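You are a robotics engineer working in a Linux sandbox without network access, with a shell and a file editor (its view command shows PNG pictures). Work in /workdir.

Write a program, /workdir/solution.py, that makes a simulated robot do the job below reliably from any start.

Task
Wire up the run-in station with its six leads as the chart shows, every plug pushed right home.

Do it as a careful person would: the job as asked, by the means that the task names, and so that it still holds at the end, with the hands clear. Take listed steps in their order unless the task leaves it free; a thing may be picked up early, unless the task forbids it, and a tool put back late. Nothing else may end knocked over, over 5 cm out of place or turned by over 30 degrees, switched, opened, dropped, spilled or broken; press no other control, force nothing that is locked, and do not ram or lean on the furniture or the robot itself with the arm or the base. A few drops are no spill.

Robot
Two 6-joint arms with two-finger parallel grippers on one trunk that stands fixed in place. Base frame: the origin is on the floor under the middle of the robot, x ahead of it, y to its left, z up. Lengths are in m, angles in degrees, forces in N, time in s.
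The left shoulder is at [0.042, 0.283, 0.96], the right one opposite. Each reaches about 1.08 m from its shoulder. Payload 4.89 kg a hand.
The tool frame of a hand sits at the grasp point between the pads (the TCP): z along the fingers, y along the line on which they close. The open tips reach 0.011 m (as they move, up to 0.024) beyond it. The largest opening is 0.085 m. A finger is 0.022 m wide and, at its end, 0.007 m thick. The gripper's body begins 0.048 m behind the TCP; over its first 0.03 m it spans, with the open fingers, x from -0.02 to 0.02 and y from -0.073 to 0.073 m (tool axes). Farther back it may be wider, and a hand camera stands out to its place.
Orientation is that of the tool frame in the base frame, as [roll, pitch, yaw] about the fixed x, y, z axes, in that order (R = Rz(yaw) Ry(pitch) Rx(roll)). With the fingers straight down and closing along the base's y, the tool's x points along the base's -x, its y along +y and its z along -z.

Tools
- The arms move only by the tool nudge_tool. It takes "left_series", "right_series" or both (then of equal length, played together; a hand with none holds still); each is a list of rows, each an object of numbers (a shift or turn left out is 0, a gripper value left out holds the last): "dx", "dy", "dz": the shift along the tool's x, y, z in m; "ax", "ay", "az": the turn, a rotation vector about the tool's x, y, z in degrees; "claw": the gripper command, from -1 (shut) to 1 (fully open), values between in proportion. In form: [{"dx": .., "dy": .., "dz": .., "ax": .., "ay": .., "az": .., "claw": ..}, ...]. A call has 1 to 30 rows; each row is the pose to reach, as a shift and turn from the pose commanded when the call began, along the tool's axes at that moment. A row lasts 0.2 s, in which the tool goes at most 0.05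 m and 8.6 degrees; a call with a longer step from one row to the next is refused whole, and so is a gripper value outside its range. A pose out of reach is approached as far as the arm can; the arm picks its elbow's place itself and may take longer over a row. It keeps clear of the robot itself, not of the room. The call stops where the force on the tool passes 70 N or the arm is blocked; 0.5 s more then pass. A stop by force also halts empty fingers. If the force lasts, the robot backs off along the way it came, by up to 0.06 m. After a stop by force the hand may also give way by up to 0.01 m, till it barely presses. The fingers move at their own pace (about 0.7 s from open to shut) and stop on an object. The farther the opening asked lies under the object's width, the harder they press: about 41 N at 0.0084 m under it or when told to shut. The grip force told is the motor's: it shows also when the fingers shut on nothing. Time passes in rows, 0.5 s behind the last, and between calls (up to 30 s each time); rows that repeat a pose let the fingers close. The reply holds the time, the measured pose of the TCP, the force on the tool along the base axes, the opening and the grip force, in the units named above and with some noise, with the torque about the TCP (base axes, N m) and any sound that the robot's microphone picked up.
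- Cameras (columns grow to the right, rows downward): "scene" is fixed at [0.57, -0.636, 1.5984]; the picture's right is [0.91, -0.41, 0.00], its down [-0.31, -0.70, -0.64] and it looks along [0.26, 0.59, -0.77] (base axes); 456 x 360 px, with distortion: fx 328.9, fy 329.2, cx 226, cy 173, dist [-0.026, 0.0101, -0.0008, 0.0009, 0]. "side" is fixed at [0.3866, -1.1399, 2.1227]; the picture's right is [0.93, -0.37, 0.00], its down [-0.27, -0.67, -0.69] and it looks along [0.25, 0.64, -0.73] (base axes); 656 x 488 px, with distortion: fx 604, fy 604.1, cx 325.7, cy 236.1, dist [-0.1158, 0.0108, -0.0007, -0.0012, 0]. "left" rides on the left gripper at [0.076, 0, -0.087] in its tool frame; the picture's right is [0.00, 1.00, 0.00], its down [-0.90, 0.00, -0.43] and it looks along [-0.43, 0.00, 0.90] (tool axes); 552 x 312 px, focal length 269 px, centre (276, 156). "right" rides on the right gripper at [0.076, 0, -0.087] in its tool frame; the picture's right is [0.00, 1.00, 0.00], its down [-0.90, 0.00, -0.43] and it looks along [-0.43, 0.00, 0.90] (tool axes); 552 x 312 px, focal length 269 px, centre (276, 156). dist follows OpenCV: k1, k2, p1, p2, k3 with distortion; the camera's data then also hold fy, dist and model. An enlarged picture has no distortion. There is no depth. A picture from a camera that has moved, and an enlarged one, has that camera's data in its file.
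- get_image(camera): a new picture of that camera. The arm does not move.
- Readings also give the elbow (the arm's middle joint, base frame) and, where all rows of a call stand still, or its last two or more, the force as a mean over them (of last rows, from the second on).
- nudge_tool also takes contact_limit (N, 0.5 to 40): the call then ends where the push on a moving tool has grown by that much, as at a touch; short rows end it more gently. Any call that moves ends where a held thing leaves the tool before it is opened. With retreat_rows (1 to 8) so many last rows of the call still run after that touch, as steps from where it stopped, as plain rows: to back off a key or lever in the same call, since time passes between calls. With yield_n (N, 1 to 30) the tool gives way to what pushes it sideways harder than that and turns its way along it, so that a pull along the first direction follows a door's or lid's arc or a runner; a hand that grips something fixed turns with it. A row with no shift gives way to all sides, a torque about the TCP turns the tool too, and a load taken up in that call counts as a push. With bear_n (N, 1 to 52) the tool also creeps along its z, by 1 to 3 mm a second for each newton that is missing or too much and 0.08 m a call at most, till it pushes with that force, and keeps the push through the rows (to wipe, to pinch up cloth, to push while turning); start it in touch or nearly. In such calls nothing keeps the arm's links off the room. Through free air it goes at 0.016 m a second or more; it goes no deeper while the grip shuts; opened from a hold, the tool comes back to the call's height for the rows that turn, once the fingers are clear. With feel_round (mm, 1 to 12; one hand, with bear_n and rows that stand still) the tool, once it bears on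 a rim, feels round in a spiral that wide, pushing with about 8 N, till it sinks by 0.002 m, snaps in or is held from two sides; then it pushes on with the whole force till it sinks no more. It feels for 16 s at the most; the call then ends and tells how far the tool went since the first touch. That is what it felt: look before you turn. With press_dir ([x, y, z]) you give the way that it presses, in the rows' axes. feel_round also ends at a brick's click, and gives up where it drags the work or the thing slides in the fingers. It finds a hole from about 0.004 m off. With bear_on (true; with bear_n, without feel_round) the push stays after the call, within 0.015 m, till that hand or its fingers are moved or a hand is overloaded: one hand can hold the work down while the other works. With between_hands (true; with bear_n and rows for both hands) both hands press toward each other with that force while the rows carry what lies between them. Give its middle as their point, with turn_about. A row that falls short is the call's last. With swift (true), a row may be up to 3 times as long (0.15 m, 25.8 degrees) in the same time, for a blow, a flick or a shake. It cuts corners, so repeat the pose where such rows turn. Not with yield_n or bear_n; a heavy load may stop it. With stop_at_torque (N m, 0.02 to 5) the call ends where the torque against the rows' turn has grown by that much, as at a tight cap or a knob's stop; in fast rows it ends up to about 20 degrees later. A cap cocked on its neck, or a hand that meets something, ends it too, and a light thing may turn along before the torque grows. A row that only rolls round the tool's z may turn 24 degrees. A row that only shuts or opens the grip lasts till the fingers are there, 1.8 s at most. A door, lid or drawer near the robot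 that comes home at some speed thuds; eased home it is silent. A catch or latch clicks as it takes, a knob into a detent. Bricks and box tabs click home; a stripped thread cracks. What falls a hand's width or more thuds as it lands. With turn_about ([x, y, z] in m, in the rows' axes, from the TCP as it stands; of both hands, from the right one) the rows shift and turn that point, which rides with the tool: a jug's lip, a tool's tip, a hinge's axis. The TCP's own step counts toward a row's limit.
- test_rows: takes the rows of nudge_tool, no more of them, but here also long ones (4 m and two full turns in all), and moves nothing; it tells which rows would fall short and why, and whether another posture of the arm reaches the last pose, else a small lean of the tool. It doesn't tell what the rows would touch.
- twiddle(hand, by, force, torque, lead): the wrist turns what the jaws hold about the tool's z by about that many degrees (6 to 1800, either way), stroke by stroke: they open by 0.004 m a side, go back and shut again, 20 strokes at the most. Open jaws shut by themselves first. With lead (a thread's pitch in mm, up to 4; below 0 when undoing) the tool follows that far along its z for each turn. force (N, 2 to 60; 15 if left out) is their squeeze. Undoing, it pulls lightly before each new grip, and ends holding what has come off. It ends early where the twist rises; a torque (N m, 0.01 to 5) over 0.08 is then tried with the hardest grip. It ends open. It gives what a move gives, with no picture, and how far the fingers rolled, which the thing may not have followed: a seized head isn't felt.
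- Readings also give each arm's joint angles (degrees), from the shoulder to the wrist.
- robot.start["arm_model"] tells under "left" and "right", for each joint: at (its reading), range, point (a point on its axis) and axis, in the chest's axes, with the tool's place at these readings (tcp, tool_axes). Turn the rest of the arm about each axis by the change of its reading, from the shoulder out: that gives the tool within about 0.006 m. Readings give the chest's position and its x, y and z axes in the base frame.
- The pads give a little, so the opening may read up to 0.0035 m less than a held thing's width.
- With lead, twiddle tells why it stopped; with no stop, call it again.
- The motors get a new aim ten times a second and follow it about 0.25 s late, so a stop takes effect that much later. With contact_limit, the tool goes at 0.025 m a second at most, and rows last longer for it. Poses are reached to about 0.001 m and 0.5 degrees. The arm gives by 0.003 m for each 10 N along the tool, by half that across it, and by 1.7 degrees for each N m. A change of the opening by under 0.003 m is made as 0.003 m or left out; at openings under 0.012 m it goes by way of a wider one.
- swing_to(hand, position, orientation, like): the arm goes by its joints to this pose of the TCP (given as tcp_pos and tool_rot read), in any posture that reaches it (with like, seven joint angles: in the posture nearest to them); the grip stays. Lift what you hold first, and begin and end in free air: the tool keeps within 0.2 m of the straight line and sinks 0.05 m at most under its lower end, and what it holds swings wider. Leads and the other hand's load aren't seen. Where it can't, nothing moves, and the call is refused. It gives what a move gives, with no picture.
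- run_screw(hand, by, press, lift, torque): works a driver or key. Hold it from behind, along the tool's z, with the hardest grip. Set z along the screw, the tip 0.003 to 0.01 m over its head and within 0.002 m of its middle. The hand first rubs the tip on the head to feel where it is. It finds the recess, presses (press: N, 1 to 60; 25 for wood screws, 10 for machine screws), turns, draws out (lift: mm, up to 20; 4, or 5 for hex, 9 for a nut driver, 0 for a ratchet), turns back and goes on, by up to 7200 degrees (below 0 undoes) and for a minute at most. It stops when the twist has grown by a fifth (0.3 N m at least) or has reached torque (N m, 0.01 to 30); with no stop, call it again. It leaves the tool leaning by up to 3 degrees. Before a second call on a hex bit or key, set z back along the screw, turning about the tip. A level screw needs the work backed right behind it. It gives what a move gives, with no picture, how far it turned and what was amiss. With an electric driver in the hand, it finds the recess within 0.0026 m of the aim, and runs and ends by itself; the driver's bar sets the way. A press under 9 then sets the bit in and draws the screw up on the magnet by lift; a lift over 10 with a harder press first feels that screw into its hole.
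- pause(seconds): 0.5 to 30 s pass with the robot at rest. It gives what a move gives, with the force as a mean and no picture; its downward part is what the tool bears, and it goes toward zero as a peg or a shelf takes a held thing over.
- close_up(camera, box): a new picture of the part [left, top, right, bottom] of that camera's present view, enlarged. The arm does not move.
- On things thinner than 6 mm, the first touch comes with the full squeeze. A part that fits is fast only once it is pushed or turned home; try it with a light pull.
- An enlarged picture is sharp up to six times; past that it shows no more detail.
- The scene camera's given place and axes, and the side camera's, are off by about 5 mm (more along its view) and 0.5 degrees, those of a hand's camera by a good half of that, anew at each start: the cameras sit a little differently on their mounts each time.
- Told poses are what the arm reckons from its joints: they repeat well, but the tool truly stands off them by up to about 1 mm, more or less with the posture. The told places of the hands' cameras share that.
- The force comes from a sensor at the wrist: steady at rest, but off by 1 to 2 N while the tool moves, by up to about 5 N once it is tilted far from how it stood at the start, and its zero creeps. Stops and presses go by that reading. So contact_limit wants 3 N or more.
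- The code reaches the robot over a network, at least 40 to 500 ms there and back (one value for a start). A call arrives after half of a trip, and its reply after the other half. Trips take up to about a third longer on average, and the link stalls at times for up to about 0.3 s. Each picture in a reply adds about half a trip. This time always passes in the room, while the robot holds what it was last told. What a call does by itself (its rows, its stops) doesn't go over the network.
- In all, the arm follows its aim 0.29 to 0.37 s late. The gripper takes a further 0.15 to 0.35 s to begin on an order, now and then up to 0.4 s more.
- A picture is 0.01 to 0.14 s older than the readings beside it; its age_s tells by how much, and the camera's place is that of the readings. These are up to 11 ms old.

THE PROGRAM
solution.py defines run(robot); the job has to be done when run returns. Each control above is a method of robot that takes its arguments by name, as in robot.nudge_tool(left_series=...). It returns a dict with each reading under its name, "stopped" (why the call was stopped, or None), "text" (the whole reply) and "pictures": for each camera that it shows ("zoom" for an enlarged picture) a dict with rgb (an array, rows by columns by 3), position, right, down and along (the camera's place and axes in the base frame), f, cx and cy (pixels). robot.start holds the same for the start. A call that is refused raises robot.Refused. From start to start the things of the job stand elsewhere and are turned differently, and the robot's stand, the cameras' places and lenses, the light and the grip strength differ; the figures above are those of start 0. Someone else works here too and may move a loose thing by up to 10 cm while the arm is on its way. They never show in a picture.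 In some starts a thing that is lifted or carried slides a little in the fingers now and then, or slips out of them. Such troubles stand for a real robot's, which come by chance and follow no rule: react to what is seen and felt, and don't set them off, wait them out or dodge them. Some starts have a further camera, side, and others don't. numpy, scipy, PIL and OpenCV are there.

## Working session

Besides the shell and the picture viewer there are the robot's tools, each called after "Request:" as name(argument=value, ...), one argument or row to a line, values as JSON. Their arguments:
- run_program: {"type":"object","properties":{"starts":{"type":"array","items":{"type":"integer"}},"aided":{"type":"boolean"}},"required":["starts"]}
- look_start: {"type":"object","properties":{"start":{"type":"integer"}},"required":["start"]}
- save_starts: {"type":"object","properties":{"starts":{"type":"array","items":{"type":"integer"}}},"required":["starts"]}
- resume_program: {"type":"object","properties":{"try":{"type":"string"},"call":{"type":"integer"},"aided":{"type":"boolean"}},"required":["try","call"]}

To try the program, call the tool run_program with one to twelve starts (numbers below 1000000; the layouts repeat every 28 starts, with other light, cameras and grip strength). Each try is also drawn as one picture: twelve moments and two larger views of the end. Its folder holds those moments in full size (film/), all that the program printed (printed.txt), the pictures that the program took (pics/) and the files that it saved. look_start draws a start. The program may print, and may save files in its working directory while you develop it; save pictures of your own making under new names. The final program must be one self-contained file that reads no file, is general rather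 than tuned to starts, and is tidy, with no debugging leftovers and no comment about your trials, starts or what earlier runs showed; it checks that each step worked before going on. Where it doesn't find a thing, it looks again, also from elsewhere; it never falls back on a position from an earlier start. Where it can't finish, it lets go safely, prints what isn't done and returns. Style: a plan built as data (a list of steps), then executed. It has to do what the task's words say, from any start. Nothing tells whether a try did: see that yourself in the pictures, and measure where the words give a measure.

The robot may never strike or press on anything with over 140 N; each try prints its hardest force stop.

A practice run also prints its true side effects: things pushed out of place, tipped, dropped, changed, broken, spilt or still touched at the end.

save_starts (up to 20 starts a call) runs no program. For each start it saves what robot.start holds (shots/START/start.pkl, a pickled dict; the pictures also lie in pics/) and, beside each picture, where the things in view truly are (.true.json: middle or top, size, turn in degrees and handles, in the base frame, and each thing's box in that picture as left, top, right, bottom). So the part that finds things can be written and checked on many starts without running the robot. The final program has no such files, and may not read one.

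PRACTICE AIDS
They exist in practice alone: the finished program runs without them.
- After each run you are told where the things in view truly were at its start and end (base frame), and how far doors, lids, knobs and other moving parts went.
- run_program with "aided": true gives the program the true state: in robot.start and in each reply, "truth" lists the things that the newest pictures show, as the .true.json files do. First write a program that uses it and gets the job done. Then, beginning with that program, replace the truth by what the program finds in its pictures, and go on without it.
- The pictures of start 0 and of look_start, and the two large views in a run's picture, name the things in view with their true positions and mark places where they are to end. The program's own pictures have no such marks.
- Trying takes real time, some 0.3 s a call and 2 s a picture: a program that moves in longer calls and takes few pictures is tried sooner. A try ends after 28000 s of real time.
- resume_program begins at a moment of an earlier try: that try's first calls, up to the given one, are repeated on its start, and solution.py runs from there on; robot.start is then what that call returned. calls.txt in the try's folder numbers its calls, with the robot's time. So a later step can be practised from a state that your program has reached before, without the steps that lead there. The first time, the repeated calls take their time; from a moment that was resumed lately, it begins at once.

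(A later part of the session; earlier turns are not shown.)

```bash
cd /workdir; cat src/2_station.py src/3_plugs.py
```

```text
# -------------------------------------------------------------------- pictures

class View:
    """A picture with the pose of its camera (axes: right, down, along)."""

    def __init__(self, picture):
        self.rgb = np.ascontiguousarray(picture["rgb"], np.uint8)
        self.focal = picture["f"]
        self.centre = np.array([picture["cx"], picture["cy"]]) - 0.5
        axes = np.array([picture["right"], picture["down"], picture["along"]]).T
        self.told = frame(picture["position"], Rotation.from_matrix(axes).as_matrix())
        self.pose = self.told
        self.tool = self.gap = self.tone = self.maps = None

    def project(self, points):
        local = transform(inverse(self.pose), points)
        return self.centre + self.focal * local[..., :2] / np.maximum(local[..., 2:], MM)

    def shows(self, point, margin=0):
        pixel = self.project(point)
        return bool(np.all(pixel > margin) and np.all(pixel < np.array(self.rgb.shape[1::-1]) - margin))

    def flatten(self, sheet, image=None):
        """Resample the picture (or an image of its size) onto a sheet; what is not seen is zero."""
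        rotation, position = self.pose[:3, :3], self.pose[:3, 3]
        lens = np.array([[self.focal, 0, self.centre[0]], [0, self.focal, self.centre[1]], [0, 0, 1]])
        warp = lens @ rotation.T @ np.c_[sheet.across, sheet.down, sheet.origin - position]
        return cv2.warpPerspective(self.rgb if image is None else image, warp, sheet.size,
                                   flags=cv2.INTER_LINEAR | cv2.WARP_INVERSE_MAP)


class Sheet:
    """A grid of pixels on a plane in space, about a middle point."""

    def __init__(self, middle, across, down, extent, step):
        self.step = step
        self.size = tuple(2 * int(round(side / 2 / step)) + 1 for side in extent)
        self.across, self.down = np.multiply(across, step), np.multiply(down, step)
        self.origin = np.asarray(middle) - self.across * (self.size[0] // 2) - self.down * (self.size[1] // 2)

    def point(self, column, row):
        return self.origin + np.multiply.outer(column, self.across) + np.multiply.outer(row, self.down)

    def points(self):
        return self.point(*np.meshgrid(np.arange(self.size[0]), np.arange(self.size[1])))

    def pixel(self, points):
        return (np.asarray(points) - self.origin) @ np.c_[self.across, self.down] / self.step ** 2


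def level_sheet(middle, extent, step, yaw=0.0):
    """A level sheet as the robot would see it from above: rows run toward the robot."""
    axes = turn(yaw)
    return Sheet(middle, -axes[:, 1], -axes[:, 0], extent, step)


def fill(image, pixels, value):
    """Paint the convex hull of some pixel positions."""
    hull = cv2.convexHull(np.int32(np.round(np.clip(pixels, -20000, 20000) * 16)))
    cv2.fillConvexPoly(image, hull, value, cv2.LINE_8, 4)


def blur(image, sigma):
    return cv2.GaussianBlur(image, (0, 0), sigma)


def best_match(image, template):
    """Score and place (column, row) of the template's middle where it fits the image best."""
    scores = cv2.matchTemplate(image, template, cv2.TM_CCOEFF_NORMED)
    row, column = np.unravel_index(scores.argmax(), scores.shape)
    place = np.array([column, row], float) + (np.array(template.shape[1::-1]) - 1) / 2
    if not (0 < row < scores.shape[0] - 1 and 0 < column < scores.shape[1] - 1):
        return 0.0, place
    for axis, (a, b, c) in enumerate((scores[row, column - 1:column + 2], scores[row - 1:row + 2, column])):
        place[axis] += 0.5 * (a - c) / min(a - 2 * b + c, -1e-9)
    return float(scores[row, column]), place


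# ------------------------------------------------ the station and its sockets

def station_picture(sheet, camera):
    """How the row of units looks from a camera's place, flattened at the height of their tops."""
    image = np.full(sheet.size[::-1] + (3,), (185, 158, 122), np.uint8)

    def top(y, width, near, far):
        return np.array(list(product((near, far), (y - width / 2, y + width / 2), (UNIT_HEIGHT,))))

    for unit in UNITS.values():
        foot = camera + (top(unit.y, unit.width, 0, unit.depth) * [1, 1, 0] - camera) * (1 - UNIT_HEIGHT / camera[2])
        outline = np.vstack([foot, top(unit.y, unit.width, 0, unit.depth)])
        fill(image, sheet.pixel(outline), tuple(0.7 * c for c in unit.colour))
    for unit in UNITS.values():
        fill(image, sheet.pixel(top(unit.y, unit.width, 0, unit.depth)), unit.colour)
    fill(image, sheet.pixel(top(UNITS["READER"].y, 0.056, 0.037, 0.092)), (105, 45, 45))
    for dock in ("DOCK A", "DOCK B"):
        fill(image, sheet.pixel(top(UNITS[dock].y, 0.074, 0.018, 0.178)), (25, 25, 30))
    return image


def tones(image):
    """Brightness and warmth of an image, with the unseen parts made neutral."""
    logs = np.log(image.astype(np.float32) + 20)
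    both = np.dstack([logs.mean(-1), 2 * (logs[..., 0] - logs[..., 2])])
    seen = cv2.erode(image.max(-1), np.ones((3, 3))) > 0
    if seen.any():
        both[~seen] = both[seen].mean(0)
    return blur(both, 1)


def find_station(view, bearing):
    """Score and rough pose of the station in a picture from high above (base frame)."""
    def search(middle, extent, step, yaws, camera):
        model = level_sheet([0.06, 0, UNIT_HEIGHT], (0.92, 0.24), step)
        template = tones(station_picture(model, camera))
        results = []
        for yaw in yaws:
            sheet = level_sheet(middle, extent, step, yaw)
            score, place = best_match(tones(view.flatten(sheet)), template)
            results.append((score, frame(sheet.point(*place), turn(yaw)) @ frame([-0.06, 0, -UNIT_HEIGHT])))
        return max(results, key=lambda result: result[0])

    ahead = turn(bearing) @ [0.85, 0, TABLE_HEIGHT + UNIT_HEIGHT]
    _, pose = search(ahead, (1.9, 0.9), 0.006, bearing + np.arange(-36, 37, 3), np.array([-0.27, 0, 0.6]))
    return search(transform(pose, [0.06, 0, UNIT_HEIGHT]), (1.0, 0.32), 0.002,
                  angles(pose)[0] + np.arange(-3, 3.1, 0.5), transform(inverse(pose), view.pose[:3, 3]))


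@lru_cache(None)
def socket_template(socket, step):
    """A socket shows as a dark plate in a thin metal rim."""
    shape = SHAPES[socket.lead]
    half = np.array([shape.tip_width, shape.tip_height]) / 2 + 0.00085
    sheet = Sheet(np.zeros(3), [1, 0, 0], [0, 1, 0], 2 * half + 0.004, step)
    offsets = np.abs(sheet.points()[..., :2])
    out = np.linalg.norm(offsets, axis=-1) - half[0] if shape.round else (offsets - half).max(-1)
    shades = [0.15, 0.65, 0.65, 1] if socket.pale else [0.15, 1, 1, 0.35]
    return blur(np.interp(out / MM, [-0.4, -0.2, 0.2, 0.4], shades).astype(np.float32), 0.25 * MM / step)


def find_socket(view, socket, span):
    """Where a socket shows on the plane of the fronts, within span of its place; else None."""
    step = 0.2 * MM
    template = socket_template(socket, step)
    sheet = Sheet(mouth(socket), [0, -1, 0], [0, 0, -1], np.array(template.shape[::-1]) * step + 2 * span, step)
    score, place = best_match(view.flatten(sheet).mean(-1, dtype=np.float32), template)
    point = sheet.point(*place)
    return point if score > 0.68 and view.shows(point, 10) else None


def find_pads(view):
    """The upper ends of the open pads' grey sides: (place in the tool frame, pixel) for each one found."""
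    step = 0.25 * MM
    template = np.zeros((72, 38), np.float32)
    template[16:, 8:30] = 1
    marks = []
    for sign in (-1, 1):
        mark = np.array([PAD_WIDTH / 2, sign * 0.0465, -0.0227])
        sheet = Sheet(mark, [0, 1, 0], [0, 0, 1], (0.034, 0.050), step)
        score, place = best_match(view.flatten(sheet).mean(-1, dtype=np.float32), blur(template, 1.5))
        if score > 0.7:
            marks.append((mark, view.project(sheet.point(*place))))
    return marks


def adjust(station, sightings, pads):
    """Fit the station's pose and the camera's error on its mount to sightings (view, point, pixel).

    Returns both, and how far each sighting of a socket is left off.
    """
    def solution(x):
        return station @ twist(np.r_[x[:3], 0, 0, x[3]]), twist(x[4:])

    def miss(view, local, pixel):
        return local[:2] - (pixel - view.centre) / view.focal * local[2]

    def misses(x):
        pose, mount = solution(x)
        return np.array([miss(view, transform(inverse(view.told @ mount) @ pose, point), pixel)
                         for view, point, pixel in sightings]
                        + [miss(view, transform(inverse(CAMERA @ mount), point), pixel)
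                           for view, point, pixel in pads])

    def residuals(x):
        return np.r_[misses(x).ravel() / 0.0003, x / [0.03, 0.03, 0.01, 3, 0.003, 0.003, 0.007, 0.3, 0.3, 0.3]]

    x = least_squares(residuals, np.zeros(10), loss="soft_l1", x_scale=np.repeat([MM, 0.1, MM, 0.1], [3, 1, 3, 3])).x
    return (*solution(x), np.linalg.norm(misses(x)[:len(sightings)], axis=1))


# ----------------------------------------------------------- leads and plugs

Plug = namedtuple("Plug", "lead pose")
PLAIN = ("black", "white")      # leads whose colour is also that of metal, lettering or the units


def support_of(plug):
    """The height of what a plug lies on: the table or a unit."""
    return UNIT_HEIGHT if plug.pose[2, 3] > UNIT_HEIGHT - 0.005 else 0.0


def on_edge(plug):
    return abs(plug.pose[2, 1]) > 0.7


def girth(plug):
    """A plug's width and height as it lies: flat, rolled or on its edge."""
    body = plug_parts(plug.lead)[0] * [0, 1, 1] @ (inverse(levelled(plug.pose)) @ plug.pose)[:3, :3].T
    return 2 * body[:, 1].max(), 2 * body[:, 2].max()


def laid(lead, place, heading, roll, support):
    """A plug that lies on a support."""
    plug = Plug(lead, frame([*place[:2], support], turn(heading, 0, roll)))
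    return plug._replace(pose=shifted(plug.pose, [0, 0, girth(plug)[1] / 2]))


def log_colours(view):
    """Brightness, red over green and green over blue, on a log scale."""
    logs = np.log(blur(view.rgb.astype(np.float32), 0.6) + 8)
    return np.dstack([logs.mean(-1), logs[..., 0] - logs[..., 1], logs[..., 1] - logs[..., 2]])


def painted(view, solids, grow=0):
    """Which pixels of a view show any of these convex point sets."""
    mask = np.zeros(view.rgb.shape[:2], np.uint8)
    for points in solids:
        if transform(inverse(view.pose), points)[:, 2].min() > 0.01:
            fill(mask, view.project(points), 1)
    return cv2.dilate(mask, np.ones((2 * grow + 1,) * 2, np.uint8)) > 0


def corners(low, high):
    return np.array(list(product(*zip(low, high))), float)


def finger_mask(view):
    tip, half = fingertip(view.gap), view.gap / 2
    blocks = [((-0.011, half, tip - 0.038), (0.011, half + 0.007, tip)),
              ((-0.008, half, tip - 0.050), (0.008, half + 0.013, tip - 0.006)),
              ((-0.018, half, -0.07), (0.018, half + 0.032, tip - 0.038))]
    return painted(view, [transform(view.tool, corners(*block) * [1, sign, 1])
                          for block in blocks for sign in (-1, 1)], 2)


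def unit_mask(view, floor=0.0):
    """Pixels that show the units, from some height up."""
    return painted(view, [np.maximum(corners(*box), [-1, -1, floor]) for box in obstacles(())[:-1]], 1)


def within_table(x, y):
    """How far places lie inside the table's front edge and ends."""
    return np.minimum(x - TABLE_EDGE, TABLE_END - np.abs(y))


def table_places(view):
    """For every pixel, the x and y at which its ray comes down to the table's height."""
    rows, columns = np.indices(view.rgb.shape[:2])
    rays = np.dstack([columns - view.centre[0], rows - view.centre[1], np.full(rows.shape, view.focal)])
    rays = rays @ view.pose[:3, :3].T
    return [view.pose[axis, 3] - rays[..., axis] * view.pose[2, 3] / np.minimum(rays[..., 2], -1) for axis in (0, 1)]


def table_mask(view):
    """Pixels that look down on the strip of table in front of the units."""
    x, y = table_places(view)
    return (within_table(x, y) > 0.005) & (x < -0.005) & ~finger_mask(view)


def table_tone(view):
    """The table's colour in this view, or None if too little of it shows."""
    mask = table_mask(view)
    return np.median(log_colours(view)[mask], 0) if mask.mean() > 0.2 else None


def lead_maps(view):
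    """For each lead, how well every pixel fits its colour (0 to 1), judged against the table's."""
    if view.maps is None:
        light, red, yellow = np.moveaxis(log_colours(view) - view.tone, -1, 0).astype(np.float32)
        bare = (table_mask(view) & (np.abs(red) < 0.06) & (np.abs(yellow) < 0.09)).astype(np.float32)
        around = [cv2.resize(blur(cv2.resize(image, None, fx=1 / 6, fy=1 / 6, interpolation=cv2.INTER_AREA), 5),
                             bare.shape[::-1]) for image in (light * bare, bare)]
        overall = np.median(light[bare > 0]) if bare.mean() > 0.02 else 0
        light = light - (around[0] + 0.03 * overall) / (around[1] + 0.03)
        maps = {"red": ramp(red, 0.22, 0.55),
                "green": ramp(0.7 * yellow - red, 0.28, 0.7) * ramp(-red, 0.12, 0.28),
                "blue": ramp(-yellow, 0.35, 0.6) * ramp(-red, 0.15, 0.3),
                "yellow": ramp(yellow, 0.28, 0.7) * ramp(red, -0.3, -0.15)}
        plain = 1 - ramp(np.max(list(maps.values()), 0), 0, 0.3)
        grey = -0.45 * red - 0.9 * yellow
        maps["white"] = plain * ramp(grey, 0.06, 0.15) * ramp(light, -0.3, -0.1)
        maps["black"] = plain * ramp(grey, 0.02, 0.12) * ramp(-light, 0.25, 0.55)
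        for lead in PLAIN:
            maps[lead] *= within_table(*table_places(view)) > 0
        maps["grey"] = plain * np.maximum(ramp(grey, 0.06, 0.15), ramp(-light, 0.7, 1.1))
        view.maps = maps
    return view.maps


def loose_map(view, lead, plugged, support=0.0):
    """A lead's colour map, blank where no loose lead at the height of a support can show."""
    inserted = [transform(seated(socket), part) for socket in plugged for part in plug_parts(socket.lead)]
    hidden = finger_mask(view) | painted(view, inserted, 2)
    if support:
        hidden |= painted(view, [corners(*LAMP_TOWER)], 2)
    else:
        hidden |= unit_mask(view, 0 if lead in PLAIN else 0.016)
    return np.where(hidden, 0, lead_maps(view)[lead]).astype(np.float32)


def sample(image, pixels):
    pixels = np.clip(np.rint(pixels).astype(int), 0, np.array(image.shape[1::-1]) - 1)
    return image[pixels[..., 1], pixels[..., 0]]


def plug_likeness(image, sheet, places, lead, heading, roll):
    """How much a lead's colour map looks like a plug, flat or on edge, at each of some places."""
    shape = SHAPES[lead]
    half, side = shape.length / 2, (shape.height if roll else shape.width) / 2
    nose = half + (shape.tip if lead in PLAIN else 0)

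    def zone(back, front, inner, outer):
        grid = np.stack(np.meshgrid(np.linspace(back, front, 6), (-1, 1), np.linspace(inner, outer, 3), indexing="ij"))
        points = np.stack([grid[0], grid[1] * grid[2], 0 * grid[0]], -1) @ turn(heading).T
        return sample(image, places[:, None, None, None] + sheet.pixel(sheet.origin + points))

    body = zone(2 * MM - half, half - 2 * MM, 0.55 * side, side - 1.3 * MM).min(2).mean((1, 2))
    cable = zone(-half - 0.022, -half - 3 * MM, 0, 2 * MM).max((2, 3)).mean(1)
    flanks = zone(-half, half, side + 3 * MM, side + 5 * MM).mean((1, 2, 3))
    shoulders = zone(-half - 0.014, -half - 4 * MM, 5 * MM, 7 * MM).mean((1, 2, 3))
    ahead = zone(nose + 4 * MM, nose + 0.014, 1.5 * MM, 7.5 * MM).max((2, 3)).mean(1)
    return body * (0.6 + 0.4 * cable) - 0.5 * flanks - 0.4 * shoulders - 0.4 * ahead - (0.2 if roll else 0)


def spot_plugs(view, lead, plugged, support, middle, extent):
    """Plugs of one colour that lie at the height of a support: (score, Plug), best first."""
    sheet = level_sheet([*middle[:2], support + 0.6 * SHAPES[lead].height], np.add(extent, 0.09), MM)
    image = view.flatten(sheet, loose_map(view, lead, plugged, support))
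    places = np.argwhere(cv2.blur(image, (8, 8))[45:-45, 45:-45] > 0.66)[:, ::-1] + 45
    places = places[places.sum(1) % 2 == 0]
    if not len(places):
        return []
    places = places[np.linspace(0, len(places) - 1, min(len(places), 1500)).astype(int)]
    stances = list(product(np.arange(-180, 180, 7.5), (0,) if SHAPES[lead].round else (0, 90)))
    scores = np.array([plug_likeness(image, sheet, places, lead, *stance) for stance in stances])
    best, found = scores.max(0), []
    while best.max() > 0.25 and len(found) < 4:
        index = best.argmax()
        plug = laid(lead, sheet.point(*places[index]), *stances[scores[:, index].argmax()], support)
        found.append((float(best[index]), plug))
        best[np.linalg.norm(places - places[index], axis=1) < 24] = 0
    return found


def outside(outline, pixels):
    """How far pixels lie outside the convex hull of an outline (below zero inside)."""
    hull = outline[cv2.convexHull(outline.astype(np.float32), returnPoints=False)[:, 0]]
    edges = np.roll(hull, -1, 0) - hull
    normals = edges[:, ::-1] * [1, -1] / (np.linalg.norm(edges, axis=1, keepdims=True) + 1e-9)
    return (pixels @ normals.T - (hull * normals).sum(1)).max(1)


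class Outline:
    """Compares the outline of a plug that is "loose", "held" or "seated" with the pixels of its colour in one view.

    The metal tip is left out, except for a black or white plug in the fingers' shade:
    that one is told from the table behind it by being grey, as its tip is.
    A seated plug's front is left out too, since the unit mirrors it.
    """

    def __init__(self, view, plug, softness, state):
        self.view, self.softness = view, softness
        self.scale = view.focal / transform(inverse(view.pose), plug.pose[:3, 3])[2]
        shape, (body, relief, tip) = SHAPES[plug.lead], plug_parts(plug.lead)
        rounding = 0.9 * MM if shape.round else 1.8 * MM
        self.parts = [(body * (1 - rounding / np.abs(body).max(0)), rounding), (relief, 0)]
        maps, plain = lead_maps(view), plug.lead in PLAIN
        shown = maps[plug.lead]
        weight = 1 - np.max([maps[lead] for lead in SHAPES if lead not in PLAIN + (plug.lead,)], 0)
        if plain and state == "held":
            shown = maps["grey"]
            self.parts.append((tip, 0))
        else:
            from_behind = transform(inverse(plug.pose), view.pose[:3, 3])[0] < -0.03
            weight *= 1 - np.max([maps[lead] for lead in PLAIN if lead != plug.lead], 0)
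            weight[painted(view, [transform(plug.pose, tip)], int(self.scale * MM))] = from_behind and not plain
        unseen = finger_mask(view)
        if state == "seated":
            front = prism(0.04, shape.length / 2 - 0.006, shape.width + 0.012, shape.height, False)
            unseen |= painted(view, [transform(plug.pose, front)])
        elif plain and (state == "held" or support_of(plug) == 0):
            unseen |= unit_mask(view)
        weight[unseen] = 0
        inner = painted(view, [transform(plug.pose, body)]) & ~unseen
        self.cover = shown[inner].mean() if inner.any() else 0.0
        stride = max(1, int(self.scale * softness / 2))
        pixels = np.argwhere(np.ones(weight.shape, bool)[::stride, ::stride])[:, ::-1] * stride
        pixels = pixels[np.linalg.norm(pixels - view.project(plug.pose[:3, 3]), axis=1) < 0.032 * self.scale]
        pixels = pixels[np.abs(self.distance(plug.pose, pixels)) < 2.5 * softness]
        cable = transform(plug.pose, prism(-shape.length / 2 - RELIEF, -0.05, 0.007, 0.007, True, 2))
        weight[painted(view, [cable])] = 0
        self.pixels = pixels
        self.weight = sample(weight, pixels) * stride / self.scale / MM / np.sqrt(softness / MM)
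        sigma = 0.45 * softness * self.scale
        self.seen = sample(blur(shown * weight, sigma) / (blur(weight, sigma) + 1e-3), pixels)

    def distance(self, pose, pixels):
        return np.min([outside(self.view.project(transform(pose, part)), pixels) / self.scale - rounding
                       for part, rounding in self.parts], 0)

    def residuals(self, pose, bleed):
        inside = 0.5 - 0.5 * np.tanh(1.7 * (self.distance(pose, self.pixels) - bleed) / self.softness)
        return self.weight * (inside - self.seen)


def fit_plug(views, plug, doubt, state="loose"):
    """Refine a plug's pose by its outline in some views.

    doubt gives how far off each of its six coordinates may be. Returns the plug and the misfit (0 to 1).
    """
    x, doubt = np.zeros(7), np.r_[doubt, 0.4 * MM]
    for softness in (2.5 * MM, 1.2 * MM, 0.6 * MM):
        start = plug._replace(pose=plug.pose @ twist((x * doubt)[:6]))
        outlines = [Outline(view, start, softness, state) for view in views]

        def residuals(x):
            *change, bleed = x * doubt
            return np.concatenate([o.residuals(plug.pose @ twist(np.array(change)), bleed) for o in outlines] + [x])

        result = least_squares(residuals, x, ftol=1e-3, max_nfev=10)
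        x = result.x
    weight = sum(outline.weight @ outline.weight for outline in outlines)
    misfit = np.sqrt((result.fun[:-7] @ result.fun[:-7] + 1) / (weight + 1))
    shows = max(outline.cover for outline in outlines) > 0.3
    return plug._replace(pose=plug.pose @ twist((x * doubt)[:6])), float(misfit) if shows else 1.0
```

```bash
cd /workdir; cat src/4_hands.py src/5_setup.py src/6_leads.py
```

```text
# ------------------------------------------------------------------- the robot

def aimed_at(point, yaw, tilt, elevation, distance):
    """The tool pose from which the hand's camera sees a point from this far and this high."""
    rotation = fingers_down(yaw, tilt)
    eye = np.asarray(point) - distance * turn(yaw, elevation)[:, 0]
    return frame(eye - rotation @ CAMERA[:3, 3], rotation)


class Hand:
    """One arm with its gripper and camera. Its poses and forces are in the station's frame."""

    def __init__(self, cell, side):
        self.cell, self.side = cell, side
        self.sign = 1 if side == "left" else -1
        self.station = np.eye(4)
        self.mount = np.eye(4)
        self.tones = []
        self.parked = False
        self.holding = False

    def reading(self, name):
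        return self.cell.reply[f"{self.side}_{name}"]

    @property
    def pose(self):
        return inverse(self.station) @ frame(self.reading("tcp_pos"), turn(*self.reading("tool_rot")[::-1]))

    @property
    def force(self):
        return np.array(self.reading("ft_force")) @ self.station[:3, :3]

    @property
    def gap(self):
        return self.reading("finger_gap")

    def spare(self, pose):
        return spare_reach(self.side, self.station @ pose)

    def nudge(self, poses, gap=None, **options):
        """Run through poses, one a row. Returns why the robot stopped early, if it did."""
        self.parked = False
        for first in range(0, len(poses), 30):
            start = self.pose if first == 0 else poses[first - 1]
            rows = [dict(zip(("dx", "dy", "dz", "ax", "ay", "az"), between(start, pose).tolist()))
                    for pose in poses[first:first + 30]]
            if gap is not None:
                for row in rows:
                    row["claw"] = float(np.clip(2 * gap / FULL_GAP - 1, -1, 1))
            stopped = self.cell.call("nudge_tool", **{self.side + "_series": rows}, **options)["stopped"]
            if stopped:
                return stopped
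        return None

    def move(self, *goals, stride=0.045, settle=1, **options):
        poses = [self.pose]
        for goal in goals:
            poses += course(poses[-1], goal, stride, 8)
        return self.nudge(poses[1:] + poses[-1:] * settle, **options)

    def shift(self, shift, **options):
        return self.move(shifted(self.pose, shift), **options)

    def set_gap(self, gap):
        self.nudge([self.pose] * 4, gap=gap)

    def route(self, goal, gap):
        """Waypoints of a way to goal that keeps clear of the station and above the leads; None if there is none."""
        start, boxes = self.pose, obstacles(self.cell.plugged)
        margin = min(0.012, clearance(start, gap, boxes), clearance(goal, gap, boxes)) - 2 * MM
        floor = min(0.09, lowest(start, gap), lowest(goal, gap)) - 6 * MM
        spare = min(0.005, self.spare(start), self.spare(goal)) - 2 * MM

        def raised(pose, height, back):
            return shifted(pose, [min(0, back - pose[0, 3]), 0, max(0, height - pose[2, 3])])

        routes = [[goal]]
        for height, back in ((0.12, 1), (0.12, -0.10), (0.16, 1), (0.24, 1), (0.16, -0.12), (0.28, -0.18)):
            routes.append([raised(start, height, 1), raised(start, height, back),
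                           raised(goal, height, back), raised(goal, height, 1), goal])
        for ahead, yaw, route in product((0, 0.12), (0, 90, -90), routes[1:]):
            middle = frame((route[1][:3, 3] + route[2][:3, 3]) / 2 + [ahead, 0, 0], fingers_down(yaw, 10))
            routes.append(route[:2] + [middle] + route[2:])
        for route in routes:
            legs = [(a, b) for a, b in zip([start] + route, route) if not np.allclose(a, b)]
            poses = [pose for a, b in legs for pose in course(a, b, 0.015, 6)]
            if (all(self.spare(pose) > spare and lowest(pose, gap) > floor for pose in poses)
                    and all(clearance(pose, gap, boxes, 0.012) > margin for pose in poses)):
                return [b for _, b in legs] or [goal]
        return None

    def way_to(self, goal, gap):
        route = self.route(goal, gap)
        if route is None:
            raise Setback(f"there is no free way for the {self.side} hand")
        return route

    def travel(self, goal, gap=None, **options):
        self.cell.make_room(self)
        stopped = self.move(*self.way_to(goal, max(self.gap, gap or 0)), gap=gap, **options)
        if stopped or not self.is_at(goal):
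            raise Setback(f"the {self.side} hand did not arrive")

    def is_at(self, goal):
        left = between(self.pose, goal)
        return np.linalg.norm(left[:3]) < 0.012 and np.linalg.norm(left[3:]) < 4

    def park(self):
        if not self.parked:
            rest = inverse(self.station) @ frame([0.48, 0.5 * self.sign, 1.14], fingers_down())
            self.move(*(self.way_to(rest, self.gap) if self.cell.located else [rest]), settle=0)
            self.parked = True

    def picture(self, point=None, zoom=1.0):
        """A picture from the hand's camera, enlarged about a point if one is given."""
        if point is None:
            view = View(self.cell.call("get_image", camera=self.side)["pictures"][self.side])
        else:
            local = transform(inverse(self.pose @ CAMERA @ self.mount), point)
            half = PICTURE / 2 / zoom
            middle = np.clip(PICTURE / 2 + FOCAL * local[:2] / local[2], half, PICTURE - half)
            box = np.clip(np.r_[middle - half, middle + half], 0, np.tile(PICTURE, 2))
            view = View(self.cell.call("close_up", camera=self.side, box=box.tolist())["pictures"]["zoom"])
        view.pose = inverse(self.station) @ view.told @ self.mount
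        view.tool, view.gap = inverse(self.station) @ view.told @ inverse(CAMERA), self.gap
        if self.cell.located:
            tone = table_tone(view)
            self.tones += [] if tone is None else [tone]
            view.tone = np.median(self.tones, 0) if tone is None and self.tones else tone
        return view


class Cell:
    """The robot and what it knows of the job."""

    def __init__(self, robot):
        self.robot = robot
        self.reply = dict(robot.start)
        self.snaps = 0
        self.both = [Hand(self, "left"), Hand(self, "right")]
        self.hands = []
        self.located = False
        self.wing = 0               # the side of the driver (1 or -1) that the lead in work runs to
        self.loose = {}             # for a vacant socket, its plug as last seen
        self.plugged = set()
        self.pressed = set()        # sockets whose plug has snapped in or has had the hardest push
        self.doubtful = set()       # sockets whose plug has to be looked at
        self.proud = set()          # sockets whose plug will not go right home
        self.tries = Counter()
        self.failures = []          # (lead, kind of try, place), so as to try elsewhere next

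    def call(self, tool, **arguments):
        try:
            reply = getattr(self.robot, tool)(**arguments)
        except self.robot.Refused as refusal:
            raise Setback(f"{tool} was refused: {refusal}") from refusal
        self.reply.update(reply)
        heard = " ".join(line for line in reply["text"].splitlines() if line.startswith("heard"))
        self.snaps += heard.count("snap")
        if "pop" in heard:
            self.doubtful |= self.plugged
        return reply

    def tried(self, lead, kind, pose, radius):
        return sum(old[:2] == (lead, kind) and apart(old[2], pose) < radius for old in self.failures)

    def make_room(self, hand):
        for other in self.both:
            if other is not hand:
                other.park()

    def able(self, poses):
        """The hands that reach all these poses: first the one on the side of the work, else the one that is out."""
        return sorted((hand for hand in self.hands if all(hand.spare(pose) > 0.008 for pose in poses)),
                      key=lambda hand: (hand.sign == -self.wing, hand.parked))

    def look(self, point, stances, zoom):
        """Picture a point from the first stance (yaw, tilt, elevation, distance) that a hand can take."""
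        boxes = obstacles(self.plugged)
        for stance in stances:
            pose = aimed_at(point, *stance)
            for hand in self.able([pose]):
                if clearance(pose, FULL_GAP, boxes) > 0.015 and hand.route(pose, FULL_GAP):
                    hand.travel(pose, gap=FULL_GAP)
                    return hand.picture(point, zoom)
        return None


# ------------------------------------------------------------- getting set up

# From where to look for the station: hand, place of the TCP (base frame), bearing.
LOOKOUTS = [(0, (0.64, 0.12), 0), (1, (0.64, -0.12), 0), (1, (0.45, -0.42), -45), (0, (0.45, 0.42), 45),
            (1, (0.50, -0.15), -15), (0, (0.50, 0.15), 15), (1, (0.15, -0.75), -85), (0, (0.15, 0.75), 85)]
# Views of the sockets for the left hand (mirrored for the right): y, yaw, tilt, elevation, distance.
SOCKET_VIEWS = [(0, 0, 35, 35, 0.25), (0, -25, 35, 35, 0.26), (0, 15, 20, 50, 0.24),
                (0.15, 0, 15, 40, 0.22), (0.31, 0, 35, 35, 0.27), (-0.28, -25, 35, 35, 0.27)]


def calibrate(hand):
    """Fit the station's pose, as this arm reckons it, to the sockets. Returns whether that worked."""
    views, pads = [], []
    for y, yaw, *stance in SOCKET_VIEWS:
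        point = [0, y * hand.sign, SOCKET_HEIGHT]
        pose = aimed_at(point, yaw * hand.sign, *stance)
        if hand.spare(pose) < 0.01:
            continue
        hand.travel(pose, gap=FULL_GAP)
        views.append(hand.picture(point, 2))
        if len(pads) < 2:
            own = hand.picture(transform(pose, [0.011, 0, -0.012]), 1.35)
            own.pose = CAMERA
            pads = [(own, point, pixel) for point, pixel in find_pads(own)]
        for span in (0.017, 0.005):
            sightings = []
            for view in views:
                view.pose = inverse(hand.station) @ view.told @ hand.mount
                found = [(socket, find_socket(view, socket, span)) for socket in SOCKETS if view.shows(mouth(socket))]
                sightings += [(view, mouth(socket), view.project(at)) for socket, at in found if at is not None]
            if len(sightings) < 3:
                return False
            hand.station, hand.mount, misses = adjust(hand.station, sightings, pads)
    return len(views) >= 3 and np.sum(misses < MM) >= 10


def locate_station(cell):
    """Find the station from high above, then by its sockets with every hand that reaches it."""
    for index, place, bearing in LOOKOUTS:
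        scout = cell.both[index]
        cell.make_room(scout)
        cell.located = False
        for hand in cell.both:
            hand.station = np.eye(4)
        scout.move(frame([*place, 1.26], fingers_down(bearing, 7)), gap=FULL_GAP)
        score, station = find_station(scout.picture(), bearing)
        if score < 0.55:
            continue
        cell.located = True
        for hand in (scout, cell.both[1 - index]):
            hand.station = station
            if calibrate(hand):
                cell.hands.append(hand)
                station = hand.station
        if cell.hands:
            return
    raise Setback("the station was not found")


# ----------------------------------------------------------- looking for plugs

# Stances of the camera: yaw, tilt, elevation, distance.
OVERHEAD = [(0, -8, 82, 0.43), (0, 0, 75, 0.42), (0, 10, 65, 0.42), (0, 20, 55, 0.42)]
NEARBY = [(yaw, tilt, elevation, distance)
          for yaw, tilt, elevation in ((55, 0, 68), (40, 10, 62), (20, 15, 58), (0, 15, 55),
                                       (-20, 15, 58), (-40, 10, 62), (-55, 0, 68))
          for distance in (0.24, 0.29)]
# Sweeps for loose plugs, tried in turn: the height they lie at, stances, x and the y of each picture.
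SWEEPS = [(0.0, OVERHEAD, -0.12, (0.45, 0.15, -0.15, -0.45)),
          (0.0, OVERHEAD[2:], -0.12, (0.52, 0.27, 0.0, -0.27, -0.52)),
          (UNIT_HEIGHT, OVERHEAD, 0.05, (0.3, 0.0, -0.3))]
LIKELY = 0.33           # the least score that counts as a plug
SURE = 0.55             # and the score that ends the search for it


def vacant(cell, lead):
    """The sockets that a lead still has to be plugged into, from left to right."""
    return sorted((s for s in SOCKETS if s.lead == lead and s not in cell.plugged), key=lambda s: -s.y)


def is_over_unit(plug):
    x, y = plug.pose[:2, 3]
    return any(-0.01 < x < min(unit.depth + 0.01, 0.14) and abs(y - unit.y) < unit.width / 2 + 0.012
               for unit in UNITS.values())


def leftness(plug):
    """Grows as a plug lies farther left, and as it points that way."""
    return plug.pose[1, 3] + 0.25 * plug.pose[1, 0]


def sweep(cell, leads, support, stances, x, places):
    """Take a row of pictures. Returns the plugs of some leads that show in them: (score, Plug)."""
    sightings = []
    for y in sorted(places, reverse=cell.both[1].parked):
        view = cell.look([x, y, support], stances, 1.4)
        if view is None:
            continue
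        for lead in leads:
            for score, plug in spot_plugs(view, lead, cell.plugged, support, [x, y], (0.54, 0.30)):
                score -= 0.3 * abs(plug.pose[1, 3] - y) + 0.15 * cell.tried(lead, "look", plug.pose, 0.02)
                if support == 0:
                    sightings.append((score - 0.3 * (within_table(*plug.pose[:2, 3]) < 0.015), plug))
                elif is_over_unit(plug) and not on_edge(plug):
                    sightings.append((score - 0.2 * (lead in PLAIN), plug))
    return sightings


def survey(cell):
    """Look for the loose plugs and allot them to the vacant sockets, a lead's left one to its left socket."""
    def best(lead, least):
        plugs = []
        for score, plug in sorted(sightings, key=lambda sighting: -sighting[0]):
            if plug.lead == lead and score > least and all(apart(plug.pose, p.pose) > 0.03 for p in plugs):
                plugs.append(plug)
        return sorted(plugs[:len(vacant(cell, lead))], key=leftness, reverse=True)

    sightings, cell.wing = [], 0
    for pictures in SWEEPS:
        wanted = [lead for lead in SHAPES if len(best(lead, SURE)) < len(vacant(cell, lead))]
        if wanted:
            sightings += sweep(cell, wanted, *pictures)
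    cell.loose = {}
    for lead in SHAPES:
        plugs, sockets = best(lead, LIKELY), vacant(cell, lead)
        note('survey', lead, [np.r_[p.pose[:3, 3] * 1e3, angles(p.pose)[0]].round().astype(int).tolist() for p in plugs])
        if len(plugs) == 1:
            sockets.sort(key=lambda socket: abs(socket.y - leftness(plugs[0])))
        cell.loose.update(zip(sockets, plugs))


def settle_on(views, plug):
    """Fit a roughly known plug to some views, however it may have rolled. Returns it and the misfit."""
    fits = []
    for roll in (0,) if SHAPES[plug.lead].round else (0, 90, 45, -45):
        start = laid(plug.lead, plug.pose[:3, 3], angles(plug.pose)[0], roll, support_of(plug))
        fitted, misfit = fit_plug(views, start, (0.004, 0.004, 0.003, 0.1 if SHAPES[plug.lead].round else 8, 5, 10))
        fits.append((fitted, misfit + (0.015 if roll else 0)))
    return min(fits, key=lambda fit: fit[1])


def examine(cell, socket):
    """Look at a socket's plug from two sides. Returns it as it lies now, and the views."""
    plug, views, seen = cell.loose[socket], [], False
    for side in (1, -1, 1):
        place = plug.pose[:3, 3]
        if len(views) == 2 and (views[0].shows(place, 45) or not seen):
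            break
        view = cell.look(place, [(side * yaw, *rest) for yaw, *rest in NEARBY], 2)
        if view is None:
            cell.failures.append((plug.lead, "look", plug.pose))
            raise Setback(f"the {plug.lead} plug is out of sight")
        views = views[-1:] + [view]
        found = spot_plugs(view, plug.lead, cell.plugged, support_of(plug), place, (0.14, 0.14))
        if found and found[0][0] > LIKELY:
            plug, seen = found[0][1], True
    fitted, misfit = settle_on(views, plug)
    note('examined', plug.lead, fitted.pose[:3, 3] * 1e3, angles(fitted.pose), seen, round(misfit, 2))
    if not seen or misfit > 0.36 or (support_of(fitted) and not is_over_unit(fitted)):
        cell.failures.append((plug.lead, "look", plug.pose))
        raise Setback(f"the {plug.lead} plug is no longer where it was")
    cell.loose[socket] = fitted
    return fitted, views


def crowding(views, plug, pose, half_length, widths, heights):
    """How many square mm of a strip on either side of a pose's x axis other leads run through."""
    along, across = np.arange(-half_length, half_length, 1.5 * MM), np.arange(*widths, 1.5 * MM)
    grid = np.stack(np.meshgrid(along, np.r_[across, -across], 0, indexing="ij"), -1).reshape(-1, 1, 3)
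    points = transform(pose, grid) * [1, 1, 0] + np.outer(np.add(heights, support_of(plug)), [0, 0, 1])
    leads = [lead for lead in SHAPES if lead != plug.lead and not (support_of(plug) and lead in PLAIN)]
    shown = np.ones((len(leads),) + points.shape[:2])
    for view in views:
        pixels = view.project(points)
        metal = painted(view, [transform(plug.pose, plug_parts(plug.lead)[2])], 3)
        blind = sample(metal | (unit_mask(view) & (support_of(plug) == 0)), pixels)
        shown = np.minimum(shown, [sample(lead_maps(view)[lead], pixels) * ~blind for lead in leads])
    return 2.25 * np.sum(shown.max((0, 2)) > 0.5)


def trace_cable(view, plug, plugged):
    """Follow a plug's cable over the table. Returns a pose every 5 mm, with x toward the plug."""
    sheet = level_sheet([-0.12, plug.pose[1, 3], CABLE / 2], (0.7, 0.36), MM)
    image = blur(view.flatten(sheet, loose_map(view, plug.lead, plugged)), 1.2)
    place = transform(plug.pose, [-SHAPES[plug.lead].length / 2 - RELIEF, 0, 0]) * [1, 1, 0] + [0, 0, CABLE / 2]
    heading, bends, poses = angles(plug.pose)[0], np.arange(-40, 41, 4), []
    while len(poses) < 70:
        rays = np.array([-turn(heading + bend)[:, 0] for bend in bends])
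        ahead = place + rays[:, None] * np.arange(3, 24)[:, None] * MM
        scores = sample(image, sheet.pixel(ahead)).mean(1) - 0.002 * np.abs(bends)
        if scores.max() < 0.15:
            break
        heading += bends[scores.argmax()]
        place = place + 5 * MM * rays[scores.argmax()]
        poses.append(frame(place, turn(heading)))
    return poses


def leash(cell, socket):
    """Where the other end of a plug's lead is (x, y), and how far from there the plug may be carried."""
    place = cell.loose[socket].pose[:2, 3]
    other = partner(socket)
    if other in cell.plugged:
        return mouth(other)[:2], max(SPAN, np.linalg.norm(place - mouth(other)[:2]))
    end = cell.loose.get(other, cell.loose[socket]).pose[:2, 3]
    return end, max(SPAN, np.linalg.norm(place - end) + 0.04)


def free_places(cell, socket, view):
    """Places on the table to lay a plug down at, near it and clear of the leads; the best first.

    A plug that is moved back along its cable springs forward again, so such places come late.
    """
    plug = cell.loose[socket]
    sheet = level_sheet([-0.13, plug.pose[1, 3], CABLE], (0.5, 0.34), 2 * MM)
    afar = np.linalg.norm(sheet.points()[..., :2] - plug.pose[:2, 3], axis=-1) > 0.1
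    taken = np.any([(view.flatten(sheet, loose_map(view, lead, cell.plugged)) > 0.45) & (afar | (lead != plug.lead))
                    for lead in SHAPES], 0)
    room = cv2.distanceTransform(np.uint8(~taken), cv2.DIST_L2, 3) * 2
    side = SHAPES[plug.lead].width / 2 + 0.010
    outline = np.array(list(product(np.linspace(-0.028, 0.024, 14), np.linspace(-side, side, 9), [0])))
    middles = np.array(list(product(np.arange(-0.21, -0.075, 0.005),
                                    np.clip(plug.pose[1, 3], -0.43, 0.43) + np.arange(-0.16, 0.161, 0.01),
                                    [SHAPES[plug.lead].height / 2])))
    shifts = middles[:, :2] - plug.pose[:2, 3]
    way = np.linalg.norm(shifts, axis=1)
    end, span = leash(cell, socket)
    effort = (100 * np.maximum(way, 0.06 - way) + 400 * np.maximum(0, -shifts @ plug.pose[:2, 0])
              + 1000 * np.maximum(0, np.linalg.norm(middles[:, :2] - end, axis=1) - span)
              + 150 * np.maximum(0, -0.18 - middles[:, 0]))
    for lead, kind, pose in cell.failures:
        if (lead, kind) == (plug.lead, "lay"):
            effort += 12 * (np.linalg.norm(middles[:, :2] - pose[:2, 3], axis=1) < 0.025)
    heading, places = angles(plug.pose)[0], []
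    for swing in (0, 25, 50):
        rotation = turn(np.sign(heading) * max(0, min(abs(heading), 100) - swing))
        free = sample(room, sheet.pixel(middles[:, None] + outline @ rotation.T))
        costs = effort + 60 * (free < 2).mean(1) + 2 * np.maximum(0, 10 - free.min(1)) + 0.3 * swing
        places += [(cost, frame(middle, rotation)) for cost, middle in zip(costs, middles)]
    return [pose for _, pose in sorted(places, key=lambda place: place[0])]


def standing_out(cell, socket):
    """How far the plug stands out of its seat in a socket; None if it is not there."""
    for yaw in (0, 30, -30):
        plug = Plug(socket.lead, seated(socket))
        view = cell.look(plug.pose[:3, 3], [(yaw, 0, 74, 0.22), (yaw, 10, 66, 0.24), (yaw, 20, 56, 0.26)], 3)
        if view is None:
            continue
        plug, misfit = fit_plug([view], plug, (0.006, 0.0007, 0.0002, 0.1, 0.5, 1), "seated")
        note('standing out', socket.name, (plug.pose[:3, 3] - seated(socket)[:3, 3]) * 1e3, round(misfit, 2))
        if misfit < 0.35:
            return seated(socket)[0, 3] - plug.pose[0, 3]
    return None
```

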